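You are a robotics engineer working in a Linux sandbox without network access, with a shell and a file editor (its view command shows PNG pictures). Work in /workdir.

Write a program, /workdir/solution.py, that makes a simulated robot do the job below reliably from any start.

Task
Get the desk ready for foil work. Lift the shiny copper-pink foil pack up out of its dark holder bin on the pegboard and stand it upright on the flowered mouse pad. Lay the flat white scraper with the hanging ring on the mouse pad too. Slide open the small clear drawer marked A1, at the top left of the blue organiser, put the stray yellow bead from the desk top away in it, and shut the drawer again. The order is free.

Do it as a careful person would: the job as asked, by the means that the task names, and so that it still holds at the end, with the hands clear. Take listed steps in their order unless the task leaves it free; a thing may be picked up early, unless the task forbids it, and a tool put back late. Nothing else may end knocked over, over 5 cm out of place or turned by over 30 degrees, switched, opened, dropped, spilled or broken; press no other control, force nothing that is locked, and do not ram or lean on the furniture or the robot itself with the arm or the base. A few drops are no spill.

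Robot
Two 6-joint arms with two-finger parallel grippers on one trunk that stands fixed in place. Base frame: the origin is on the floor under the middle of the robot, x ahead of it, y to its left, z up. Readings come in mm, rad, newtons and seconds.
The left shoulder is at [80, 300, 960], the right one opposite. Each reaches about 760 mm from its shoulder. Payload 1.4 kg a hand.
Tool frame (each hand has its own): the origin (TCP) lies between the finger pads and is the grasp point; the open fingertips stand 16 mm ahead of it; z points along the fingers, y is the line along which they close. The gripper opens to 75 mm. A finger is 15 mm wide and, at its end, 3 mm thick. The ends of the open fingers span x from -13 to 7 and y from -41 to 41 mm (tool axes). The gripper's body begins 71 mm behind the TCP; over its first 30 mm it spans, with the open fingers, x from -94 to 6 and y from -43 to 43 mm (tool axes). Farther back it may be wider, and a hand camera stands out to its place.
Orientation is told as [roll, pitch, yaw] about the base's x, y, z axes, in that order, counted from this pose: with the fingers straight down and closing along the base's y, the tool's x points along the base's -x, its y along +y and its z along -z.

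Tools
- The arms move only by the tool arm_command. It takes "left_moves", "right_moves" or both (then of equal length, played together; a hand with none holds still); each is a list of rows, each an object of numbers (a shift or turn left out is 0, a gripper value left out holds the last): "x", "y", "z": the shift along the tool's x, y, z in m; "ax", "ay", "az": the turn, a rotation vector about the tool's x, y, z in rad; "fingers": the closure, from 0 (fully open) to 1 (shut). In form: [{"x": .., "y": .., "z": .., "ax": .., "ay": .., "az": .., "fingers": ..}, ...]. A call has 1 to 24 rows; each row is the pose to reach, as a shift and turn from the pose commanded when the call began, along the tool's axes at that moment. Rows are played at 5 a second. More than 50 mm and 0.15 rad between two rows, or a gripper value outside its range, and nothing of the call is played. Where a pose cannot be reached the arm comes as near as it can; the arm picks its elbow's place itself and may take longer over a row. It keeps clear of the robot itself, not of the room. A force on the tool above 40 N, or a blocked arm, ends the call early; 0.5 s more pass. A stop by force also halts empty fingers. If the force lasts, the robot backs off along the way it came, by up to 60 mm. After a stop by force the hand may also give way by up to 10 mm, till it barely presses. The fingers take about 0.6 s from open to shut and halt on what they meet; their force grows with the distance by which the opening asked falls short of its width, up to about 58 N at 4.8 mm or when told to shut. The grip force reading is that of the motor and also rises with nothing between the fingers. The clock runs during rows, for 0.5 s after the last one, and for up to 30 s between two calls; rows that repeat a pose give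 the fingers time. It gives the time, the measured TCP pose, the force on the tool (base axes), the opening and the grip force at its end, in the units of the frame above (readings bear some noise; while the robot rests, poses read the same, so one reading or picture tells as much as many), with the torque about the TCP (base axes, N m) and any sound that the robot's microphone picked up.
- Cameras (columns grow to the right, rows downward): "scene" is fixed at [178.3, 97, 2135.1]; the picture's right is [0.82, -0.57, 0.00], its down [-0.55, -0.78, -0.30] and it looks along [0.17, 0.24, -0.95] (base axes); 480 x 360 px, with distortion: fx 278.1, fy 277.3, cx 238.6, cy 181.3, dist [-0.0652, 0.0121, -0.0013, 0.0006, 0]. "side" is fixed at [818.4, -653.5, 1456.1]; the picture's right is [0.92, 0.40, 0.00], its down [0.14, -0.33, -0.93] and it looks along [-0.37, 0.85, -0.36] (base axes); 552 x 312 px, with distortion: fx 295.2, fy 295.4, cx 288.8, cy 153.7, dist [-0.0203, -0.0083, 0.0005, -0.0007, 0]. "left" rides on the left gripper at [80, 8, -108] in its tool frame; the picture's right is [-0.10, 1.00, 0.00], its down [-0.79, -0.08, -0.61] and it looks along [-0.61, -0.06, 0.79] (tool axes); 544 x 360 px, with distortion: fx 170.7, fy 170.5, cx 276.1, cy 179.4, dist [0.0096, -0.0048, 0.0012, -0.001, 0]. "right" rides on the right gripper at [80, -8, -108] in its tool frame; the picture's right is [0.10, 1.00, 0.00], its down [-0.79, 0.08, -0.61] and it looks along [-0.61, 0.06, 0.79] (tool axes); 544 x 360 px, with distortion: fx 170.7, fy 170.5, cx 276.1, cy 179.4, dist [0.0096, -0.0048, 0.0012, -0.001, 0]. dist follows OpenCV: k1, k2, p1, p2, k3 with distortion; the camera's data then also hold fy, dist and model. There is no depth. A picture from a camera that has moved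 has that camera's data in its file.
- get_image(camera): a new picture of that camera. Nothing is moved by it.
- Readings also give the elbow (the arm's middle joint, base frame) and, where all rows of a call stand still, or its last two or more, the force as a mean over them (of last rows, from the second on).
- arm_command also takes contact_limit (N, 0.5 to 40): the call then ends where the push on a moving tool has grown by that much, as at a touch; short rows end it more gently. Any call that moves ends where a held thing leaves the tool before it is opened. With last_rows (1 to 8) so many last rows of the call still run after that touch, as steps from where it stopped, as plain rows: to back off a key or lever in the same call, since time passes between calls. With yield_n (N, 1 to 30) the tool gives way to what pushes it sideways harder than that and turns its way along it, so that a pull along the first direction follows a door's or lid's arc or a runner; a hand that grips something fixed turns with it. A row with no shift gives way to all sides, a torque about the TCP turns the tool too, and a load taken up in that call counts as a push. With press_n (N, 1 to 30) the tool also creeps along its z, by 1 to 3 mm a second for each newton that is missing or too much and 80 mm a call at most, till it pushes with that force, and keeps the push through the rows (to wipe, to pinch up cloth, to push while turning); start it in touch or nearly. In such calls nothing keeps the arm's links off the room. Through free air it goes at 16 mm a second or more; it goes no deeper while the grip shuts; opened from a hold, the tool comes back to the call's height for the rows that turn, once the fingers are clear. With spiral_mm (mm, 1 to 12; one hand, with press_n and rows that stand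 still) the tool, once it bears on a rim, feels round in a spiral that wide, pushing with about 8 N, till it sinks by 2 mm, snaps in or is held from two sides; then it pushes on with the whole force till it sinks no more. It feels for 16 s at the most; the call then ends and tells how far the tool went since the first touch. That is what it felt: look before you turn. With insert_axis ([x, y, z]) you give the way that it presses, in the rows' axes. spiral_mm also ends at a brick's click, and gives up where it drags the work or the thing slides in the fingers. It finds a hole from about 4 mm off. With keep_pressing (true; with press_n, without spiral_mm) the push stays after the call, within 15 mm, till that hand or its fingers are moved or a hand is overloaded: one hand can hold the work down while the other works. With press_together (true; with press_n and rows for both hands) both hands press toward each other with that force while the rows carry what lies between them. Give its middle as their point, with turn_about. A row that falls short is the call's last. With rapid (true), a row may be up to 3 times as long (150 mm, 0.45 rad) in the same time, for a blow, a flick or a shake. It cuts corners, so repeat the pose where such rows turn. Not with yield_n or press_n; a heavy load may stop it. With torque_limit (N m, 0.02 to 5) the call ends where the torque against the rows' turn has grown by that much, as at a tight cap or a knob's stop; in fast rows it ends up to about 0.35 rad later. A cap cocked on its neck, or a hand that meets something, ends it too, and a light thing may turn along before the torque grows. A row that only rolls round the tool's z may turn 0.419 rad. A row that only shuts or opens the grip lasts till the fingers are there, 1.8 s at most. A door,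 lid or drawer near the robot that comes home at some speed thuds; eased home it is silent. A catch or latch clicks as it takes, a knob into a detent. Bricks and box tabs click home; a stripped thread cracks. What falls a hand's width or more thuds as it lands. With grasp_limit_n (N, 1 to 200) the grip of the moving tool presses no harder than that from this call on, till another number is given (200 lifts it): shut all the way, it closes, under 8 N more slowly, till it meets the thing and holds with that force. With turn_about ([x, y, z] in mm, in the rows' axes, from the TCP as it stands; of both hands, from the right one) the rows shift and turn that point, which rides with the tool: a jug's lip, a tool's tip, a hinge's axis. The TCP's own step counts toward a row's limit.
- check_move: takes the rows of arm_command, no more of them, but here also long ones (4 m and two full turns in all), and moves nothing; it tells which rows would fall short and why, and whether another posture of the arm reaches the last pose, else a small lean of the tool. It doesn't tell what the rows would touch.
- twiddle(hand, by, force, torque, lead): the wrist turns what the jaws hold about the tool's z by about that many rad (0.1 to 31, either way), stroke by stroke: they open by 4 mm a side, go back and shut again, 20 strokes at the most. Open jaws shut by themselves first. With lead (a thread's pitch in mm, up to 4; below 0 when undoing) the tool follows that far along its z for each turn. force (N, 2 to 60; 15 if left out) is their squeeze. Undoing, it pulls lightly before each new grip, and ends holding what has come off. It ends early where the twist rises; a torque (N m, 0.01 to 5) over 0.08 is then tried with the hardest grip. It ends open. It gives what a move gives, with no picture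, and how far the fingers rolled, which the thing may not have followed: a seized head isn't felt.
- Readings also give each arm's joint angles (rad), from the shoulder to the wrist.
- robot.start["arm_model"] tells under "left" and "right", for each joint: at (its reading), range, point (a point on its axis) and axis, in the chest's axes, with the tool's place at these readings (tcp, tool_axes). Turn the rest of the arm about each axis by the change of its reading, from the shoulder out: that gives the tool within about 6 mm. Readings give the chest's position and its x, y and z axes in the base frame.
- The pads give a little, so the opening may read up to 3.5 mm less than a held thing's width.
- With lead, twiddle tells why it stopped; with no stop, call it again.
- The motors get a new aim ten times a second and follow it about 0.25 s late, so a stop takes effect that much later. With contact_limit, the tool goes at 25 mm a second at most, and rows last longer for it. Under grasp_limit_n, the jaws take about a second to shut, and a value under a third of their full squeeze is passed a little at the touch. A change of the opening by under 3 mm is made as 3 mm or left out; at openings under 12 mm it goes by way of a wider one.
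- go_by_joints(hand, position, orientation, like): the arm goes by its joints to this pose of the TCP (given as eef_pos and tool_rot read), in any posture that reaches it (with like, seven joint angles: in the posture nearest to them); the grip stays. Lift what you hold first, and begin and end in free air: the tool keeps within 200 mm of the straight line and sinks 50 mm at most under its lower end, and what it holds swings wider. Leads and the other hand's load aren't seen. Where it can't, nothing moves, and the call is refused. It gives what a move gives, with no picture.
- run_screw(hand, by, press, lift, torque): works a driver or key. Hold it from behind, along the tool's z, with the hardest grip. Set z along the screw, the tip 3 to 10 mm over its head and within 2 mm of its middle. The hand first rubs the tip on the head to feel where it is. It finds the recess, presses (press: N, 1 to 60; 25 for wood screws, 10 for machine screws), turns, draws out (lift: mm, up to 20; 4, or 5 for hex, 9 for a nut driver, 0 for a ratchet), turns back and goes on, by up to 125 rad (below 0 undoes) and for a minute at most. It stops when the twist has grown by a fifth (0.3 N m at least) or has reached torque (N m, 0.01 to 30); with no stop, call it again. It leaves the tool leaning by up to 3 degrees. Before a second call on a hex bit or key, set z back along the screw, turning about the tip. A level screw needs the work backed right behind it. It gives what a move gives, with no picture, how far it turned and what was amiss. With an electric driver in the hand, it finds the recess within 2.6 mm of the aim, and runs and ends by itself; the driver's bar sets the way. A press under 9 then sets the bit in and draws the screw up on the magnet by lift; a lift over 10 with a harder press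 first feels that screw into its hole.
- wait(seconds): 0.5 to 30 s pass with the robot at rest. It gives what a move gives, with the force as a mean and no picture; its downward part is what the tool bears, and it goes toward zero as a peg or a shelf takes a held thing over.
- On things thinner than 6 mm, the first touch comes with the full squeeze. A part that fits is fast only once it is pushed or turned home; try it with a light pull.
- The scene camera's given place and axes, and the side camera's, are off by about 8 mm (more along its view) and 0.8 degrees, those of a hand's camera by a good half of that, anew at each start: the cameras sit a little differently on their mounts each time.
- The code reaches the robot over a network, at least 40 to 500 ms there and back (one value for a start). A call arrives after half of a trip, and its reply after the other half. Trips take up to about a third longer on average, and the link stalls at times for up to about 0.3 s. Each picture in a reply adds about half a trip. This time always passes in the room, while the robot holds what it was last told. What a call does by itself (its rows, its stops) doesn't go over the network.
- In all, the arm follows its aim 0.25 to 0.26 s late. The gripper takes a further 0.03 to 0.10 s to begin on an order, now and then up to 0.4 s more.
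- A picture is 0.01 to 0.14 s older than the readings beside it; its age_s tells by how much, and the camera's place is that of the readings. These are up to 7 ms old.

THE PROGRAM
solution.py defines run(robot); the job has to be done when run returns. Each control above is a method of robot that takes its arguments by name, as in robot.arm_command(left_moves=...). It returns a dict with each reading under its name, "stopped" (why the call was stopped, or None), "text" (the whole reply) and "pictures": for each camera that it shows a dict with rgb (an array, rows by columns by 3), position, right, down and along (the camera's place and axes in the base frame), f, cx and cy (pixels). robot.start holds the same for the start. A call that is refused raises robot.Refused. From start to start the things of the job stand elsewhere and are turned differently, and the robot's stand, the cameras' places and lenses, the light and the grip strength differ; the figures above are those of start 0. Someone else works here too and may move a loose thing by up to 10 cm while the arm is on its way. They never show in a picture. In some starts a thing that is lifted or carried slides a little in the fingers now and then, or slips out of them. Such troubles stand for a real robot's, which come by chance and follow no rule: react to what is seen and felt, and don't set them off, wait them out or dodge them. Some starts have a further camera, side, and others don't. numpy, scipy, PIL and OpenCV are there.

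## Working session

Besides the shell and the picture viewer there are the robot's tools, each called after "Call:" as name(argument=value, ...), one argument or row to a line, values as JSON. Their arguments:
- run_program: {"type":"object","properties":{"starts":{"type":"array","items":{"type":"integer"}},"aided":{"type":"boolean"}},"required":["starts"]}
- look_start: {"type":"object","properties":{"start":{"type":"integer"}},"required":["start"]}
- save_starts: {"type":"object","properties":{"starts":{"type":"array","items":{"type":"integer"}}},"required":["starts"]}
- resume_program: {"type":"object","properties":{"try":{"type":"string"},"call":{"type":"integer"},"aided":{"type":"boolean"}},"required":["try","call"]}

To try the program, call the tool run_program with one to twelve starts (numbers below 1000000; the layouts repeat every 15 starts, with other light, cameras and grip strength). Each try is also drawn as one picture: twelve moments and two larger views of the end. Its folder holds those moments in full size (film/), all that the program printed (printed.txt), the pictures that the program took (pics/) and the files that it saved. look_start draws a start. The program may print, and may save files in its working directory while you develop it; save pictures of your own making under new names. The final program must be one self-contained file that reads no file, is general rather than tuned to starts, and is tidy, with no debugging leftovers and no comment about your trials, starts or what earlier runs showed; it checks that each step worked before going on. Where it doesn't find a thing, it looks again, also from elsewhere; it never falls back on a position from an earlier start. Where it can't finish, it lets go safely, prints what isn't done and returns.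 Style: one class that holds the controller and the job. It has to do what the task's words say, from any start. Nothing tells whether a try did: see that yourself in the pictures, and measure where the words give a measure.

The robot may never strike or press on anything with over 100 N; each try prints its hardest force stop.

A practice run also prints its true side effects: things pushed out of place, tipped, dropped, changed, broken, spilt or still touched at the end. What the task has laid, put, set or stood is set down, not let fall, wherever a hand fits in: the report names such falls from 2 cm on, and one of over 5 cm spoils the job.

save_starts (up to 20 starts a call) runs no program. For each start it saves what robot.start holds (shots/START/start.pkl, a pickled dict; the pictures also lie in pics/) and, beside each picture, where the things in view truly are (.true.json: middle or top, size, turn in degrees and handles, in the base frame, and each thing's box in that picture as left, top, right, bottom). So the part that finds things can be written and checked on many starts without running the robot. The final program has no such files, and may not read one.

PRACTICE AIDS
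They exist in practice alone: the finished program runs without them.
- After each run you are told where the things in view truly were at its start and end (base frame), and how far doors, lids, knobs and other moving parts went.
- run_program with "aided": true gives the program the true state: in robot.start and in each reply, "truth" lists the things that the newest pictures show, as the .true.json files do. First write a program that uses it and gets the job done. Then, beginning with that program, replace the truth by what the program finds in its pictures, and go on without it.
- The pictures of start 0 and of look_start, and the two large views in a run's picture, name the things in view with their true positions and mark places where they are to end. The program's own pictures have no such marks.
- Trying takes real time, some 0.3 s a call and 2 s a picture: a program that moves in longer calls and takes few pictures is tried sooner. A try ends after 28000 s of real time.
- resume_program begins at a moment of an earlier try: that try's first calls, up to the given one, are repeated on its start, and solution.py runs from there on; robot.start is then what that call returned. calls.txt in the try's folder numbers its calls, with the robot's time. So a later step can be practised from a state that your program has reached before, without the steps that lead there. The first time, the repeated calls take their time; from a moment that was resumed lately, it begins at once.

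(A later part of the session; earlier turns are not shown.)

```bash
cd /workdir; ls -la . src tools; wc -l src/*; cat build.sh
```

```text
.:
total 116
drwxr-xr-x 11 agent agent  4096 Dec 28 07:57 .
drwxr-xr-x 22 root  root   4096 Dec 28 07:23 ..
drwxr-xr-x  2 agent agent  4096 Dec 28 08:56 __pycache__
-rwxr-xr-x  1 agent agent   291 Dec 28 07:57 build.sh
drwxr-xr-x  2 agent agent  4096 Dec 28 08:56 exp
drwxr-xr-x  2 agent agent  4096 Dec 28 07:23 pics
drwxr-xr-x 37 agent agent  4096 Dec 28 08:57 runs
drwxr-xr-x 22 agent agent  4096 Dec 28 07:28 shots
-rw-r--r--  1 agent agent 69132 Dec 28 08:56 solution.py
drwxr-xr-x  2 agent agent  4096 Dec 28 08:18 src
drwxr-xr-x  3 agent agent  4096 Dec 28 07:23 start0
drwxr-xr-x  2 agent agent  4096 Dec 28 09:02 tools
drwxr-xr-x  2 agent agent  4096 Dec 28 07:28 v

src:
total 88
drwxr-xr-x  2 agent agent  4096 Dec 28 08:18 .
drwxr-xr-x 11 agent agent  4096 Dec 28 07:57 ..
-rw-r--r--  1 agent agent  3290 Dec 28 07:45 v_base.py
-rw-r--r--  1 agent agent  8728 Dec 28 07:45 v_desk.py
-rw-r--r--  1 agent agent  5925 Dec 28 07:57 v_hand.py
-rw-r--r--  1 agent agent  7725 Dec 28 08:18 v_org.py
-rw-r--r--  1 agent agent  8532 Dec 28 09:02 v_pack.py
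-rw-r--r--  1 agent agent 32637 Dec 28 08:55 w_job.py
-rw-r--r--  1 agent agent  3922 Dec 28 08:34 z_dev.py

tools:
total 382596
drwxr-xr-x  2 agent agent      4096 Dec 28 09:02 .
drwxr-xr-x 11 agent agent      4096 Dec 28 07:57 ..
-rw-r--r--  1 agent agent 391497899 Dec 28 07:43 A.pkl
-rw-r--r--  1 agent agent    141021 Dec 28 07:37 cal.pkl
-rw-r--r--  1 agent agent       898 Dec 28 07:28 common.py
-rw-r--r--  1 agent agent      2477 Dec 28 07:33 g1.py
-rw-r--r--  1 agent agent       383 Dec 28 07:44 g10.py
-rw-r--r--  1 agent agent      1236 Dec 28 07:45 g11.py
-rw-r--r--  1 agent agent       850 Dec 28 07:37 g2.py
-rw-r--r--  1 agent agent       584 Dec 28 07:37 g3.py
-rw-r--r--  1 agent agent      1494 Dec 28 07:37 g4.py
-rw-r--r--  1 agent agent       669 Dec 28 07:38 g5.py
-rw-r--r--  1 agent agent       889 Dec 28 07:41 g6.py
-rw-r--r--  1 agent agent      1104 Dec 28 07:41 g7.py
-rw-r--r--  1 agent agent       448 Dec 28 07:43 g8.py
-rw-r--r--  1 agent agent      1066 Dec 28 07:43 g9.py
-rw-r--r--  1 agent agent       320 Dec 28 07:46 h1.py
-rw-r--r--  1 agent agent      1411 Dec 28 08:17 h10.py
-rw-r--r--  1 agent agent      1043 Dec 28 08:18 h11.py
-rw-r--r--  1 agent agent       641 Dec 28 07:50 h2.py
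-rw-r--r--  1 agent agent       545 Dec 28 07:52 h3.py
-rw-r--r--  1 agent agent      1214 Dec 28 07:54 h4.py
-rw-r--r--  1 agent agent       822 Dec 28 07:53 h5.py
-rw-r--r--  1 agent agent      1233 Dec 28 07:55 h6.py
-rw-r--r--  1 agent agent       514 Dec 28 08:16 h7.py
-rw-r--r--  1 agent agent       803 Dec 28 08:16 h8.py
-rw-r--r--  1 agent agent      1237 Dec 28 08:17 h9.py
-rw-r--r--  1 agent agent      1937 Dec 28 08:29 i1.py
-rw-r--r--  1 agent agent       302 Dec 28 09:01 i2.py
-rw-r--r--  1 agent agent       972 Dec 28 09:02 i3.py
-rw-r--r--  1 agent agent      1633 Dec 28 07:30 kin.py
-rw-r--r--  1 agent agent      2050 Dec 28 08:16 lib.py
-rw-r--r--  1 agent agent       917 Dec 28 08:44 moves.py
-rw-r--r--  1 agent agent       627 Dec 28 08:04 sheet.py
   95 src/v_base.py
  169 src/v_desk.py
  125 src/v_hand.py
  161 src/v_org.py
  149 src/v_pack.py
  667 src/w_job.py
   75 src/z_dev.py
 1441 total
#!/bin/bash
cd /workdir/src
if [ "$1" = final ]; then cat v_base.py v_org.py v_hand.py v_desk.py v_pack.py w_job.py > ../solution.py
else cat v_base.py v_org.py v_hand.py v_desk.py v_pack.py w_job.py z_dev.py > ../solution.py; fi
cd ..; python -m py_compile solution.py && wc -l solution.py
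```

```bash
cd /workdir; cat src/v_base.py src/v_org.py src/v_hand.py
```

```text
from types import SimpleNamespace

import cv2
import numpy as np
from scipy.ndimage import map_coordinates
from scipy.optimize import least_squares, minimize
from scipy.spatial.transform import Rotation

UP = np.array([0.0, 0.0, 1.0])


def unit(v):
    return v / np.linalg.norm(v, axis=-1, keepdims=True)


def turn(vector):
    return Rotation.from_rotvec(vector).as_matrix()


def turn_of(matrix):
    return Rotation.from_matrix(matrix).as_rotvec()


def frame(position, axes):
    pose = np.eye(4)
    pose[:3, :3], pose[:3, 3] = axes, position
    return pose


def inverse(pose):
    return frame(-pose[:3, :3].T @ pose[:3, 3], pose[:3, :3].T)


def carry(pose, points):
    return np.asarray(points, float) @ pose[:3, :3].T + pose[:3, 3]


def nudged(pose, change):
    """The pose shifted by change[:3] and turned on the spot by change[3:]."""
    return frame(pose[:3, 3] + change[:3], turn(change[3:]) @ pose[:3, :3])


def make_view(picture):
    axes = np.column_stack([picture["right"], picture["down"], picture["along"]])
    lens = np.array([[picture["f"], 0, picture["cx"]],
                     [0, picture.get("fy", picture["f"]), picture["cy"]], [0, 0, 1]])
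    return SimpleNamespace(
        rgb=np.asarray(picture["rgb"], np.float32), lens=lens,
        dist=np.asarray(picture.get("dist", np.zeros(5)), float),
        pose=frame(picture["position"], Rotation.from_matrix(axes).as_matrix()))


def project(view, camera, points):
    """Pixels of points for a camera at that pose; far off the picture for those behind it."""
    local = carry(inverse(camera), points)
    depth = np.maximum(local[..., 2], 1e-3)
    x, y = np.clip(local[..., 0] / depth, -3, 3), np.clip(local[..., 1] / depth, -3, 3)
    k1, k2, p1, p2, k3 = view.dist
    r2 = x * x + y * y
    gain = 1 + r2 * (k1 + r2 * (k2 + r2 * k3))
    u = x * gain + 2 * p1 * x * y + p2 * (r2 + 2 * x * x)
    v = y * gain + 2 * p2 * x * y + p1 * (r2 + 2 * y * y)
    pixels = np.stack([u, v], -1) * view.lens[[0, 1], [0, 1]] + view.lens[:2, 2]
    return np.where(((r2 < 4.6) & (local[..., 2] > 5))[..., None], pixels, -1000 + 100 * np.stack([x, y], -1))


def rays(view, camera, pixels):
    flat = cv2.undistortPoints(np.asarray(pixels, float).reshape(-1, 1, 2), view.lens, view.dist)[:, 0]
    return unit(np.column_stack([flat, np.ones(len(flat))])) @ camera[:3, :3].T


def on_level(view, camera, pixels, height):
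    way = rays(view, camera, pixels)
    return camera[:3, 3] + way * ((height - camera[2, 3]) / np.minimum(way[:, 2:], -1e-3))


def sample(image, pixels, order=1):
    return map_coordinates(image, [pixels[..., 1], pixels[..., 0]], order=order, mode="nearest")


def in_picture(view, pixels, margin=2):
    size = np.array(view.rgb.shape[1::-1])
    return np.all((pixels >= margin) & (pixels <= size - 1 - margin), -1)


def outlines(mask, least):
    found = cv2.findContours(mask.astype(np.uint8), cv2.RETR_CCOMP, cv2.CHAIN_APPROX_NONE)
    return [c for c, links in zip(found[0], found[1][0] if found[0] else [])
            if links[3] < 0 and cv2.contourArea(c) >= least]


def normals(view, camera, points, tangents):
    pixels = project(view, camera, points)
    along = unit(project(view, camera, points + tangents) - pixels + 1e-9)
    return pixels, along[:, ::-1] * [1, -1]


# The organiser's own frame: origin at the top left inner corner of its front, x to the right, y into it, z up.
CELL = np.array([75.5, 49.25])
COLUMNS, ROWS, RIM = 5, 4, 9.0


def grid_bars():
    """Points on the thin bars between the drawers, with the bars' directions."""
    bars = [(c, r + t, 0, 1) for c in range(1, COLUMNS) for r in range(ROWS) for t in (0.25, 0.5, 0.75)]
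    bars += [(c + t, r, 1, 0) for r in range(1, ROWS) for c in range(COLUMNS) for t in (0.15, 0.3, 0.7, 0.85)]
    bars = np.array(bars, float)
    return on_front(bars[:, :2]), np.column_stack([bars[:, 2], 0 * bars[:, 2], bars[:, 3]])


def on_front(cells):
    cells = np.asarray(cells, float)
    return np.column_stack([cells[:, 0] * CELL[0], np.zeros(len(cells)), -cells[:, 1] * CELL[1]])


def blueness(view):
    red, blue = view.rgb[..., 0], view.rgb[..., 2]
    return (blue - red) / (blue + red + 25)


def drawer_fronts(view, level):
    """Middles and areas of the pale patches that blue surrounds."""
    blue = cv2.GaussianBlur(blueness(view), (0, 0), 0.7)
    bars = (cv2.morphologyEx(blue, cv2.MORPH_TOPHAT, np.ones((7, 7))) > level) | (blue > 0.22)
    bars = cv2.dilate(bars.astype(np.uint8), np.ones((3, 3)))
    red = cv2.GaussianBlur(view.rgb[..., 0], (0, 0), 0.7)
    middles, areas = [], []
    for outline in outlines((bars == 0) & (red > 45), 30):
        hull = cv2.moments(cv2.convexHull(outline))
        if hull["m00"] < min(9000, 1.4 * cv2.contourArea(outline)):
            middles.append((hull["m10"] / hull["m00"], hull["m01"] / hull["m00"]))
            areas.append(hull["m00"])
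    return np.array(middles).reshape(-1, 2), np.array(areas)


def grow_grid(view, middles, areas, seed):
    """Whole-number grid places of the fronts that line up with the seed's neighbours."""
    way = rays(view, view.pose, middles)
    down = unit(way[seed] * way[seed, 2] - UP)
    right = np.cross(down, way[seed])
    offset = (way - way[seed]) @ np.column_stack([right, down])
    alike = (areas > 0.5 * areas[seed]) & (areas < 2 * areas[seed])
    alike[seed] = False
    gap = np.linalg.norm(offset, axis=1) + 1e-9
    block = [seed]
    for axis in (0, 1):
        ahead = np.flatnonzero(alike & (offset[:, axis] > 0.8 * gap))
        if not len(ahead):
            return None
        block.append(ahead[gap[ahead].argmin()])
    miss = np.linalg.norm(middles - (middles[block[1]] + middles[block[2]] - middles[seed]), axis=1)
    block.append(miss.argmin())
    if miss.min() > 0.35 * np.sqrt(areas[seed]) or len(set(block)) < 4:
        return None
    places = np.array([[0, 0], [1, 0], [0, 1], [1, 1]], float)
    for reach in (2, 3, 4, 4):
        mapping = cv2.findHomography(middles[block], places)[0]
        if mapping is None:
            return None
        spots = cv2.perspectiveTransform(middles[None], mapping)[0]
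        block = np.flatnonzero((np.abs(spots - spots.round()).max(1) < 0.13) & (np.abs(spots - 0.5).max(1) < reach))
        places = spots[block].round()
        if len(block) < 4:
            return None
    return (middles[block], places - places.min(0)) if len(block) >= 6 else None


def front_score(view, camera):
    """How well the blue rim, and the lack of blue just outside it, agree with this camera pose."""
    blue = blueness(view)
    score = 0.0
    for out, sign in ((RIM / 2, 1), (RIM + 22, -1), (CELL[1], -0.5)):
        a, b = out / CELL
        ring = [(c, r) for c in np.arange(0.25, COLUMNS, 0.25) for r in (-b, ROWS + b)]
        ring += [(c, r) for r in np.arange(0.2, ROWS, 0.2) for c in (-a, COLUMNS + a)]
        pixels = project(view, camera, on_front(ring))
        score += sign * np.sum((sample(blue, pixels) > 0.2) & in_picture(view, pixels))
    return score


def fit_organiser(view, camera, reach=(4, 2.5, 2, 1.5)):
    """Pulls a guess of the camera's pose in the organiser's frame onto the bars; None if they aren't there."""
    ridge = view.rgb[..., 2] - view.rgb[..., 0]
    blue = blueness(view)
    points, tangents = grid_bars()
    for span in reach:
        pixels, across = normals(view, camera, points, tangents)
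        steps = np.arange(-span, span + 0.01, 0.125)
        lines = pixels[:, None] + across[:, None] * steps[:, None]
        profile = sample(ridge, lines, 3)
        best = profile.argmax(1)
        seen = pixels + across * steps[best, None]
        good = in_picture(view, pixels) & (best > 0) & (best < len(steps) - 1) & (sample(blue, seen) > 0.04)
        good &= profile.max(1) - np.maximum(profile[:, 0], profile[:, -1]) > 1.5
        if good.sum() < 35:
            return None

        def misses(change):
            return np.sum((project(view, nudged(camera, change), points[good]) - seen[good]) * across[good], 1)

        fit = least_squares(misses, np.zeros(6), loss="soft_l1", f_scale=0.25, x_scale=[1, 1, 1, 0.005, 0.005, 0.005])
        camera = nudged(camera, fit.x)
    close = np.abs(fit.fun) < 0.5
    upright = tangents[good, 2] > 0
    if min(np.sum(close & upright), np.sum(close & ~upright)) < 14 or close.mean() < 0.7:
        return None
    view.q = (int(close.sum()), round(float(np.median(np.abs(fit.fun))), 3))
    return camera


def find_organiser(view):
    """The camera's pose in the organiser's frame, with no guess to begin from."""
    for level in (0.06, 0.04, 0.09, 0.028):
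        middles, areas = drawer_fronts(view, level)
        grids = [g for g in (grow_grid(view, middles, areas, k) for k in range(len(areas))) if g is not None]
        grids = [g for g in grids if g[1][:, 0].max() < COLUMNS and g[1][:, 1].max() < ROWS]
        if not grids:
            continue
        pixels, places = max(grids, key=lambda g: len(g[0]))
        ok, spin, shift = cv2.solvePnP(on_front(places + 0.5), pixels, view.lens, view.dist, flags=cv2.SOLVEPNP_SQPNP)
        if not ok:
            continue
        camera = inverse(frame(shift.ravel(), turn(spin.ravel())))
        camera = fit_organiser(view, camera)
        if camera is None or (view.pose @ inverse(camera))[2, 2] < np.cos(0.25):
            continue
        spare = (COLUMNS - int(places[:, 0].max()), ROWS - int(places[:, 1].max()))
        guesses = [frame(camera[:3, 3] + on_front([cell])[0], camera[:3, :3]) for cell in np.ndindex(*spare)]
        camera = max(guesses, key=lambda guess: front_score(view, guess))
        if front_score(view, camera) > 12:
            return fit_organiser(view, camera)
    return None


# The marking "A1" on the drawer's front: its middle with the drawer shut, and its strokes.
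LABEL = np.array([37.8, -0.9, -15.3])
STROKES = np.array([(-6.4, -3.5, -3.4, 3.3), (-3.4, 3.3, -0.4, -3.5), (-5.2, -1.5, -1.6, -1.5),
                    (2.0, 2.0, 4.1, 3.3), (4.1, 3.3, 4.1, -3.4), (1.9, -3.4, 6.2, -3.4)])


def drawer_travel(view, camera):
    """How far the marking A1 stands out from its shut place, for a camera above it; None if it isn't seen."""
    spots = np.array(list(np.ndindex(27, 17))) * 0.65 - [8.55, 5.3]
    ink = np.vstack([np.linspace(stroke[:2], stroke[2:], 20) for stroke in STROKES])
    pattern = -np.exp(-(np.linalg.norm(spots[:, None] - ink, axis=2).min(1) / 1.3) ** 2)
    pattern = unit(pattern - pattern.mean())
    places = LABEL + np.insert(spots, 1, 0, axis=1)
    outs = np.arange(-6, 108, 0.25)
    likeness = []
    for aside in (-1.5, -0.75, 0, 0.75, 1.5):
        values = sample(view.rgb.mean(2), project(view, camera, places + np.outer(outs, [0, -1, 0])[:, None] + [aside, 0, 0]))
        values -= values.mean(1, keepdims=True)
        likeness.append(values @ pattern / (np.linalg.norm(values, axis=1) + 20))
    likeness = np.max(likeness, 0)
    view.q = likeness.max().round(2)
    return outs[likeness.argmax()] if likeness.max() > 0.55 else None


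# The outline of an open finger as the hand camera sees it (tool frame): down the inner face and up the back.
FINGER = np.array([
    (-22, 38.6, -5.3), (-18.7, 38.6, -0.5), (-14.9, 38.6, 4.5), (-12.1, 38.6, 8.4), (-8.9, 38.6, 11.4),
    (-6.1, 38.6, 13.9), (-3.5, 38.6, 16), (0.3, 38.6, 16.1), (3.7, 38.6, 16.1),
    (6.8, 41.9, 11.2), (6.8, 42.7, 6.5), (6.8, 43.7, 0.7), (6.8, 44.7, -4.9), (6.8, 45.6, -9.9),
    (6.8, 47.6, -16), (6.8, 49.9, -21.5), (6.8, 53, -28.7), (6.8, 55.7, -35)])


def finger_edges():
    inner, back = FINGER[:9], FINGER[9:]
    points = np.vstack([(inner[1:] + inner[:-1]) / 2, (back[1:] + back[:-1]) / 2])
    tangents = unit(np.vstack([np.diff(inner, axis=0), np.diff(back, axis=0)]))
    mirror = np.array([1, -1, 1])
    return np.vstack([points, points * mirror]), np.vstack([tangents, -tangents * mirror])


def edge_steps(image, pixels, across, span, least):
    """Along each normal, where the image rises most steeply, and whether that is a clear edge."""
    steps = np.arange(-span, span + 0.01, 0.125)
    lines = pixels[:, None] + across[:, None] * steps[:, None]
    rise = sample(image, lines + 0.8 * across[:, None]) - sample(image, lines - 0.8 * across[:, None])
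    best = rise.argmax(1)
    weight = np.maximum(rise - 0.7 * rise.max(1, keepdims=True), 0) * (np.abs(steps - steps[best, None]) < 1.5) + 1e-9
    middle = weight @ steps / weight.sum(1)
    return pixels + across * middle[:, None], (rise.max(1) > least) & (best > 0) & (best < len(steps) - 1)


def fit_mount(views, nominal):
    """The camera's pose in the tool frame that puts the open fingers where the pictures show them."""
    view = views[0]
    image = np.mean([np.log(v.rgb.mean(2) + 20) for v in views], 0)
    points, tangents = finger_edges()
    scale = np.array([4, 4, 4, 0.008, 0.008, 0.008])

    def contrast(change):
        pixels, across = normals(view, nudged(nominal, change * scale), points, tangents)
        return np.clip(sample(image, pixels + 2 * across) - sample(image, pixels - 2 * across), -0.3, 0.3).sum()

    shifts = np.array(list(np.ndindex(21, 21, 5))) * [1.5, 1.5, 5] - [15, 15, 10]
    change = max((np.r_[nominal[:3, :3] @ shift / 4, 0, 0, 0] for shift in shifts), key=contrast)
    for span in (3, 2, 1.5):
        pixels, across = normals(view, nudged(nominal, change * scale), points, tangents)
        seen, good = edge_steps(image, pixels, across, span, 0.06)

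        def misses(x):
            off = np.sum((project(view, nudged(nominal, x * scale), points) - seen) * across, 1)
            return np.r_[off[good] / 0.3, x]

        fit = least_squares(misses, change, loss="soft_l1")
        change = fit.x
    view.q = (int(good.sum()), np.abs(fit.fun[:-6]).mean().round(2))
    return nudged(nominal, change * scale) if np.sum(np.abs(fit.fun[:-6]) < 2) > 0.75 * len(points) else None


JOINTS = [0, 1, 3, 4, 5, 6]


def make_chain(model, chest):
    return SimpleNamespace(
        rest=np.array(model["at"])[JOINTS], limits=np.array(model["range"])[JOINTS].T,
        points=np.array(model["point"])[JOINTS] + chest, axes=unit(np.array(model["axis"])[JOINTS]),
        tool=frame(np.array(model["tcp"]) + chest, Rotation.from_matrix(np.transpose(model["tool_axes"])).as_matrix()))


def links(chain, joints):
    """The tool's pose, and a point and the direction of each joint's axis."""
    pose, points, axes = np.eye(4), [], []
    for point, axis, spin in zip(chain.points, chain.axes, turn(chain.axes * (joints - chain.rest)[:, None])):
        points.append(carry(pose, point))
        axes.append(pose[:3, :3] @ axis)
        pose = pose @ frame(point - spin @ point, spin)
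    return pose @ chain.tool, np.array(points), np.array(axes)


def forward(chain, joints):
    return links(chain, joints)[0]


def difference(goal, pose):
    return np.r_[goal[:3, 3] - pose[:3, 3], turn_of(goal[:3, :3] @ pose[:3, :3].T)]


def solve(chain, goal, joints, offsets=0.0, margin=0.03):
    """Joint readings that bring the tool nearest to the goal, and by how many mm they miss it."""
    low, high = chain.limits[0] + margin * np.array([1, 1, 7, 1, 1, 1]), chain.limits[1] - margin
    for _ in range(40):
        pose, points, axes = links(chain, joints + offsets)
        error = difference(goal, pose) * [1, 1, 1, 200, 200, 200]
        if np.abs(error).max() < 0.05:
            break
        slopes = np.vstack([np.cross(axes, pose[:3, 3] - points).T, 200 * axes.T])
        for _ in range(2):
            step = slopes.T @ np.linalg.solve(slopes @ slopes.T + 30 * np.eye(6), error)
            slopes[:, ((joints <= low) & (step < 0)) | ((joints >= high) & (step > 0))] = 0
        joints = np.clip(joints + step * min(1, 0.3 / max(np.abs(step).max(), 1e-9)), low, high)
    return joints, np.linalg.norm(error)


def heading(angle):
    return np.array([np.cos(angle), np.sin(angle), 0.0])


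def level_frame(position, angle):
    return frame(position, turn(angle * UP))


def fit_offsets(chain, mount, sightings):
    """Joint offsets and the organiser's pose from (joint readings, camera in the organiser's frame) pairs."""
    tools = [camera @ inverse(mount) for _, camera in sightings]
    first = forward(chain, sightings[0][0]) @ inverse(tools[0])
    start = np.r_[np.zeros(6), first[:3, 3], np.arctan2(first[1, 0], first[0, 0])]

    def misses(x):
        organiser = level_frame(x[6:9], x[9])
        errors, shifts = [], []
        for (joints, _), tool in zip(sightings, tools):
            true = forward(chain, joints + x[:6])
            errors.append(difference(organiser @ tool, true) / [2, 2, 2, 0.005, 0.005, 0.005])
            shifts.append(true[:3, 3] - forward(chain, joints)[:3, 3])
        return np.r_[np.ravel(errors), x[:6] / [0.01, 0.05, 0.05, 0.05, 0.04, 0.05], np.mean(shifts, 0) / 6]

    x = least_squares(misses, start, loss="soft_l1", x_scale=[0.01] * 6 + [3, 3, 3, 0.01]).x
    return x[:6], level_frame(x[6:9], x[9])
```

```bash
cd /workdir; cat src/v_desk.py src/v_pack.py
```

```text
PAD = np.array([125.0, 95.0])
PAD_THICKNESS = 3.0
BEAD_RADIUS, BEAD_HEIGHT = 10.5, 17.0
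SCRAPER_HALF, SCRAPER_WIDTH, RING_PLACE, RING_RADIUS = 58.0, 17.0, -43.0, 15.0


def hand_mask(view, mount, opening):
    """True where the hand's own body or fingers fill the picture."""
    finger = np.vstack([FINGER, [(7, 66, -64), (-40, 68, -71), (-50, 38.6, -40)]]) - [0, (75 - opening) / 2, 0]
    body = np.array([(x, y, z) for x in (6, -94) for y in (-48, 48) for z in (-66, -100)], float)
    mask = np.zeros(view.rgb.shape[:2], np.uint8)
    for part in (finger, finger * [1, -1, 1], np.vstack([body, body * [1, 1, 0] - [0, 0, 125]])):
        pixels = project(view, mount, part)
        cv2.fillConvexPoly(mask, cv2.convexHull(pixels[pixels[:, 0] > -500].round().astype(np.int32)), 1)
    return cv2.dilate(mask, np.ones((7, 7))) > 0


def balanced(view):
    """The picture with its colour cast taken out, judged by its light, greyish parts."""
    pixels = view.rgb[::4, ::4].reshape(-1, 3)
    top = pixels.max(1)
    grey = pixels[(np.ptp(pixels, axis=1) < 0.2 * top) & (top > 90) & (top < 245)]
    cast = np.median(grey / grey.mean(1, keepdims=True), 0) if len(grey) > 200 else np.ones(3)
    return (view.rgb / cast).astype(np.float32)


def plan_view(view, image, centre, half, step, height):
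    """The image redrawn as seen from above on a level plane, what of it was in sight, and the places."""
    ticks = np.arange(-half, half + step / 2, step)
    x, y = np.meshgrid(centre[0] + ticks, centre[1] + ticks)
    places = np.dstack([x, y, np.full_like(x, height)])
    pixels = project(view, view.pose, places).astype(np.float32)
    sight = places - view.pose[:3, 3]
    seen = in_picture(view, pixels) & (-sight[..., 2] > 0.18 * np.linalg.norm(sight, axis=2))
    seen &= cv2.remap(view.hidden.astype(np.uint8), pixels, None, cv2.INTER_NEAREST) == 0
    return cv2.remap(image, pixels, None, cv2.INTER_LINEAR), seen, places


def find_pad(view, centre, desk):
    """The mouse pad's pose (x along its length), and the share of its outline that was seen."""
    step = 4.0
    rgb, seen, places = plan_view(view, balanced(view), centre, 440, step, desk + PAD_THICKNESS)
    red, green, blue = np.moveaxis(rgb, 2, 0)
    tint = (np.maximum(red, blue) - green) / (green + 30)
    coloured = (tint > 0.075) & (red > 0.8 * green) & (rgb.max(2) > 35) & seen
    bare = (np.ptp(rgb, axis=2) < 0.06 * (green + 30)) & (green > 60) & seen
    inside, outside = coloured - 1.5 * bare, 1.0 * bare - coloured
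    grid = np.dstack(np.meshgrid(*[np.arange(-45, 46) * step] * 2))

    def score(angle):
        beyond = np.max(np.abs(grid @ turn(angle * UP)[:2, :2]) - PAD, 2)
        within = np.clip(0.5 - beyond / step, 0, 1) * np.where(beyond > -16, 1, 0.3)
        border = np.clip(0.5 + beyond / step, 0, 1) * (beyond < 16)
        total = cv2.filter2D(inside, -1, within, borderType=cv2.BORDER_CONSTANT)
        total += cv2.filter2D(outside, -1, border, borderType=cv2.BORDER_CONSTANT)
        return total.max(), np.unravel_index(total.argmax(), total.shape), angle

    rough = max(map(score, np.arange(0, np.pi, np.pi / 36)), key=lambda s: s[0])[2]
    _, spot, angle = max(map(score, rough + np.linspace(-0.06, 0.06, 9)), key=lambda s: s[0])
    pose = level_frame(places[spot], angle)
    ticks = np.linspace(-0.9, 0.9, 14)
    shares = []
    for axis, sign in np.ndindex(2, 2):
        side = np.zeros((len(ticks), 3))
        side[:, 1 - axis] = ticks * PAD[1 - axis]
        agree = np.ones(len(ticks), bool)
        for shift, kind in ((-9, coloured), (9, seen & ~coloured)):
            side[:, axis] = (2 * sign - 1) * (PAD[axis] + shift)
            agree &= sample(kind.astype(np.float32), (carry(pose, side) - places[0, 0])[:, :2] / step) > 0.5
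        shares.append(agree.mean())
    shares = np.reshape(shares, (2, 2))
    enough = shares.max(1).min() > 0.4 and np.sum(shares > 0.25) >= 3 and shares.mean() > 0.45
    view.q = shares.ravel().round(2).tolist()
    return pose if enough else None


def yellow_blobs(view):
    """Middle, radius (as an angle) and evenness of shading of each round yellow patch."""
    rgb = cv2.GaussianBlur(balanced(view), (0, 0), 0.6)
    red, green, blue = np.moveaxis(rgb, 2, 0)
    yellow = (green - blue > 0.36 * green + 6) & (green > 0.68 * red) & (green < 1.03 * red)
    blobs = []
    for outline in outlines(yellow, 14):
        hull = cv2.convexHull(outline)
        mask = cv2.fillConvexPoly(np.zeros(yellow.shape, np.uint8), hull, 1) > 0
        pixels = np.argwhere(mask)[:, ::-1]
        if not in_picture(view, pixels, 1).all():
            continue
        way = rays(view, view.pose, pixels)
        weight = (way @ view.pose[:3, 2]) ** 3
        middle = unit(weight @ way)
        spread = np.sqrt(np.linalg.eigvalsh(np.cov((way - middle).T, aweights=weight))[1:])
        shades = red[mask]
        blobs.append(SimpleNamespace(
            way=middle, radii=2 * spread, cut=view.hidden[mask].any(),
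            even=np.percentile(shades, 10) / np.percentile(shades, 90)))
    return blobs


def find_bead(view, level):
    """Where the bead's middle is, if it lies on that level; the pad's flat yellow flower hearts don't count."""
    found = []
    for blob in yellow_blobs(view):
        if blob.way[2] > -0.2 or blob.even > 0.85:
            continue
        reach = (level + BEAD_HEIGHT / 2 - view.pose[2, 3]) / blob.way[2]
        sizes = blob.radii * reach / BEAD_RADIUS
        if reach < 750 and sizes[0] > 0.65 and 0.8 < sizes[1] < 1.25:
            found.append((abs(sizes[1] - 1) + blob.even, view.pose[:3, 3] + reach * blob.way))
    return min(found, key=lambda f: f[0])[1] if found else None


def band_pass(image, seen):
    weight = seen.astype(np.float32)
    fine, wide = (cv2.GaussianBlur(image * weight, (0, 0), s) / (cv2.GaussianBlur(weight, (0, 0), s) + 1e-4)
                  for s in (1.0, 5.0))
    return (fine - wide) * weight


def scraper_pattern():
    """Places on and around the scraper, from the ring's middle, and how light each looks beside its neighbours."""
    x, y = np.meshgrid(np.arange(-40.0, 126), np.arange(-40.0, 41))
    radius = np.hypot(x, y)
    bar = np.maximum(np.abs(y) - SCRAPER_WIDTH / 2, np.maximum(RING_RADIUS + 1 - x, x - SCRAPER_HALF + RING_PLACE))
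    beyond = np.minimum(bar, radius - RING_RADIUS + 0.5)
    image = np.clip(0.5 - beyond, 0, 1) - 1.6 * np.clip(9 - radius, 0, 1)
    pattern = band_pass(cv2.GaussianBlur(image.astype(np.float32), (0, 0), 0.8), beyond < 99)
    keep = (beyond < 8) & (x % 2 == 0) & (y % 2 == 0)
    return np.column_stack([x[keep], y[keep]]), pattern[keep]


def find_scraper(view, centre, half, level):
    """The scraper's pose (x from the ring to the blade's end), if it lies on that level."""
    rgb, seen, places = plan_view(view, balanced(view), centre, half, 1.0, level + 5)
    light = np.log(rgb.min(2) + 20)
    image = np.clip(band_pass(light, seen), -0.25, 0.25)
    smooth = cv2.GaussianBlur(light, (0, 0), 1.5)
    rim = [np.roll(smooth, (round(12 * np.sin(a)), round(12 * np.cos(a))), (0, 1)) for a in np.arange(8) * np.pi / 4]
    ring = (np.sort(rim, 0)[1] - cv2.GaussianBlur(light, (0, 0), 3)) * seen
    peaks = np.argwhere((ring == cv2.dilate(ring, np.ones((15, 15)))) & (ring > 0.02))
    peaks = peaks[np.argsort(-ring[tuple(peaks.T)])[:25]]
    spots, pattern = scraper_pattern()
    on_bar = spots[:, 0] > RING_RADIUS + 3

    def placed(x):
        return x[:2] + spots @ np.array([[np.cos(x[2]), np.sin(x[2])], [-np.sin(x[2]), np.cos(x[2])]])

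    def likeness(x):
        values = sample(image, placed(x))
        ring_part, bar_part = (values[k] @ pattern[k] / (np.linalg.norm(values[k]) * np.linalg.norm(pattern[k]) + 0.3)
                               for k in (~on_bar, on_bar))
        return min(ring_part, bar_part) * 0.4 + 0.2 * ring_part + 0.4 * bar_part

    starts = [max((np.array([c, r, a]) for a in np.arange(0, 2 * np.pi, 0.07)), key=likeness) for r, c in peaks]
    best, found = 0.5, None
    for start in sorted(starts, key=likeness)[-3:]:
        fit = minimize(lambda x: -likeness(x), start, method="Nelder-Mead", options={
            "initial_simplex": start + np.vstack([np.zeros(3), np.diag([2, 2, 0.04])]), "xatol": 0.02})
        body = placed(fit.x)[on_bar & (np.abs(spots[:, 1]) < 5) & (pattern > 0)]
        colour = np.array([np.median(sample(rgb[..., k], body)) for k in range(3)])
        if -fit.fun > best and colour.min() > max(70, 0.85 * colour.max()):
            best, found = -fit.fun, fit.x
    view.q = round(best, 2)
    if found is None:
        return None
    middle = places[0, 0] + [found[0], found[1], -1] - RING_PLACE * heading(found[2])
    return level_frame(middle, found[2])


# Half the foil pack's width, thickness and height; its frame has z along its height.
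PACK = np.array([30.0, 12.5, 65.0])
FOIL_FRINGE = 1.0  # pixels by which the foil's colour falls short of its outline
PACK_CORNERS = np.array([(2 * np.array(signs) - 1) * (PACK - 3 + 3 * axis)
                         for signs in np.ndindex(2, 2, 2) for axis in np.eye(3)])


def copper(view):
    """From 0 to 1, how much each pixel has the foil's colour."""
    red, green, blue = np.moveaxis(cv2.GaussianBlur(balanced(view), (0, 0), 0.6), 2, 0)
    warmth = red - blue
    strength = np.clip(warmth / (0.3 * np.minimum(red, 0.8 * np.percentile(red, 60)) + 4), 0, 1)
    off_hue = np.abs(green - blue - 0.22 * warmth) - 0.12 * warmth
    return strength * np.clip((6 - off_hue) / 4, 0, 1) * ~view.hidden


def pack_outline(view, pose):
    """Points along the pack's outline in its own frame, their pixels, and the normals that point into it."""
    pixels = project(view, view.pose, carry(pose, PACK_CORNERS))
    order = cv2.convexHull(pixels.astype(np.float32), returnPoints=False).ravel()
    points, tangents = [], []
    for a, b in zip(PACK_CORNERS[order], PACK_CORNERS[np.roll(order, -1)]):
        count = int(np.linalg.norm(b - a) / 2.5) - 2
        points += [a + (b - a) * (k + 1.5) / (count + 2) for k in range(count)]
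        tangents += [unit(b - a)] * count
    points, tangents = np.array(points).reshape(-1, 3), np.array(tangents).reshape(-1, 3)
    pixels, across = normals(view, view.pose, carry(pose, points), tangents @ pose[:3, :3].T)
    return points, pixels, -across


def fit_pack(view, guess, spread):
    """Pulls a guess of the pack's pose onto its outline; spread is the doubt in each shift and turn."""
    image, change = copper(view), np.zeros(6)
    free = cv2.erode((~view.hidden).astype(np.float32), np.ones((5, 5)))
    for span in (12, 7, 4, 3, 2.5):
        points, pixels, across = pack_outline(view, nudged(guess, change * spread))
        seen, good = edge_steps(image, pixels, across, span, 0.22)
        good &= in_picture(view, seen, 3) & (sample(free, seen) > 0.9) & (sample(image, seen - 3 * across) < 0.45)
        if good.sum() < 20:
            return None

        def misses(x):
            off = project(view, view.pose, carry(nudged(guess, x * spread), points[good])) - seen[good]
            return np.r_[(np.sum(off * across[good], 1) + FOIL_FRINGE) / 1.2, x]

        fit = least_squares(misses, change, loss="soft_l1")
        change = fit.x
    on_line = points[good][np.abs(fit.fun[:-6]) < 1.2]
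    sides = [np.sum((sign * on_line[:, 0] > PACK[0] - 3.5) & (np.abs(on_line[:, 2]) < PACK[2] - 4)) for sign in (1, -1)]
    view.q = (sides, len(on_line), int(good.sum()))
    return nudged(guess, change * spread) if min(sides) >= 6 and len(on_line) > 0.7 * good.sum() else None


def wall_heading(view, towards):
    """The heading into the wall that lies roughly that way, from the level and upright edges on it."""
    grey = np.clip(255 * np.sqrt(view.rgb.mean(2) / 255), 0, 255).astype(np.uint8)
    ends = cv2.createLineSegmentDetector().detect(grey)[0].reshape(-1, 2, 2)
    ends = ends[sample(view.hidden.astype(np.float32), ends.mean(1)) < 0.5]
    first, second = (rays(view, view.pose, ends[:, k]) for k in (0, 1))
    planes = np.cross(first, second)
    length = np.linalg.norm(planes, axis=1)
    keep = (length > 0.07) & (unit(first + second) @ heading(towards) > 0.6)
    angles = towards + np.arange(-0.6, 0.6, 0.005)
    lines = np.vstack([[heading(angle + np.pi / 2) for angle in angles], UP])
    votes = []
    for roll in np.arange(-0.06, 0.06, 0.004):
        slant = np.abs(unit(planes[keep]) @ turn(roll * heading(towards)) @ lines.T)
        votes.append(length[keep] @ np.exp(-(np.minimum(slant[:, :-1], slant[:, -1:]) / 0.012) ** 2))
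    return angles[np.max(votes, 0).argmax()]


def find_shelved_pack(view):
    """The pose of the pack that sticks up out of a dark bin (y into the wall)."""
    mask = cv2.morphologyEx((copper(view) > 0.5).astype(np.uint8), cv2.MORPH_OPEN, np.ones((3, 3)))
    mask = cv2.morphologyEx(mask, cv2.MORPH_CLOSE, np.ones((3, 3)))
    for outline in sorted(outlines(mask, 120), key=cv2.contourArea, reverse=True)[:6]:
        way = rays(view, view.pose, outline)
        towards = np.arctan2(*way.mean(0)[1::-1])
        ahead = way @ heading(towards)
        across, rise = way @ heading(towards + np.pi / 2) / ahead, way[:, 2] / ahead
        reach = 2 * PACK[0] / np.ptp(np.percentile(across, [3, 97]))
        if not 0.7 < np.ptp(rise) / np.ptp(across) < 2 or reach > 700:
            continue
        wall = wall_heading(view, towards)
        middle = view.pose[:3, 3] + (reach + PACK[1]) * heading(towards) + (reach * rise.max() - PACK[2]) * UP
        pose = fit_pack(view, level_frame(middle, wall - np.pi / 2), np.array([30, 30, 20, 0.01, 0.01, 0.04]))
        if pose is not None:
            foot, beside = (project(view, view.pose, carry(pose, [(x, -30, z) for z in zs for x in xs])) for xs, zs in (
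                ((-15, 0, 15), (-40, -28)), ((-50, 50), (10, 25, 40))))
            if np.median(sample(view.rgb.max(2), foot)) < 0.75 * np.median(sample(view.rgb.max(2), beside)):
                return pose
    return None


# Points on the pack's twelve edges, as shares of its half size, and the two faces that meet at each.
EDGE_POINTS = np.array([np.insert(2.0 * np.array(signs) - 1, axis, along)
                        for axis, count in enumerate((4, 2, 8)) for signs in np.ndindex(2, 2)
                        for along in (np.arange(count) + 0.5) * 1.7 / count - 0.85])
EDGE_FACES = np.trunc(EDGE_POINTS)
# The pack standing, lying flat and lying on its narrow side.
POSTURES = (np.eye(3), turn([np.pi / 2, 0, 0]), turn([0, np.pi / 2, 0]))


def outline_scores(view, layers, places, axes, inset):
    """For the pack at each place, the share of its outline that has foil inside and another colour outside."""
    facing = ((view.pose[:3, 3] - places) @ axes)[:, None] * EDGE_FACES > PACK
    rows, points = np.nonzero(facing.sum(2) == 1)
    values, seen = [], True
    for side in (-inset, inset):
        pixels = project(view, view.pose, places[rows] + ((EDGE_POINTS * PACK + side * EDGE_FACES) @ axes.T)[points])
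        pixels = np.clip(pixels, 0, np.array(view.hidden.shape[::-1]) - 1).round().astype(int)
        values.append(layers[pixels[:, 1], pixels[:, 0]])
        seen &= in_picture(view, pixels, 1) & ~view.hidden[pixels[:, 1], pixels[:, 0]]
    inner, outer = values
    contrast = np.maximum(np.linalg.norm(inner[:, :3] - outer[:, :3], axis=1) / 0.45, inner[:, 3] - outer[:, 3])
    good = np.minimum(contrast, 1) * inner[:, 3] * seen
    counts = [np.bincount(rows, weights, len(places)) for weights in (good, seen, np.ones(len(rows)))]
    return counts[0] / (np.maximum(counts[1], 0.7 * counts[2]) + 1)


def find_loose_pack(view, centre, half, level):
    """The pose of the pack where it stands or lies on that level."""
    foil = cv2.GaussianBlur(cv2.morphologyEx(copper(view), cv2.MORPH_CLOSE, np.ones((7, 7))), (0, 0), 0.8)
    layers = np.dstack([np.log(cv2.GaussianBlur(view.rgb, (0, 0), 1.0) + 15), foil])
    ticks = np.arange(-half, half + 1, 8.0)
    found = []
    for posture in POSTURES:
        height = level + np.abs(posture[2]) @ PACK
        places = np.array([(centre[0] + x, centre[1] + y, height) for x in ticks for y in ticks])
        pixels = project(view, view.pose, places)
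        places = places[in_picture(view, pixels) & (sample(foil, pixels) > 0.4)]
        if not len(places):
            continue
        angles = np.arange(0, np.pi, np.pi / 24)
        scores = np.array([outline_scores(view, layers, places, turn(a * UP) @ posture, 6) for a in angles])
        for best in np.argsort(-scores.max(0))[:4]:
            def miss(x):
                place, axes = np.array([[x[0], x[1], height]]), turn(x[2] * UP) @ posture
                return -np.mean([outline_scores(view, layers, place, axes, inset) for inset in (2, 3.5, 5)])

            start = np.r_[places[best, :2], angles[scores[:, best].argmax()]]
            fit = minimize(miss, start, method="Nelder-Mead", options={
                "initial_simplex": start + np.vstack([np.zeros(3), np.diag([5, 5, 0.1])]), "xatol": 0.2, "fatol": 0.01})
            found.append((-fit.fun, frame((*fit.x[:2], height), turn(fit.x[2] * UP) @ posture)))
    score, pose = max(found, key=lambda f: f[0], default=(0, None))
    view.q = (round(score, 2), pose)
    return pose if score > 0.6 else None
```

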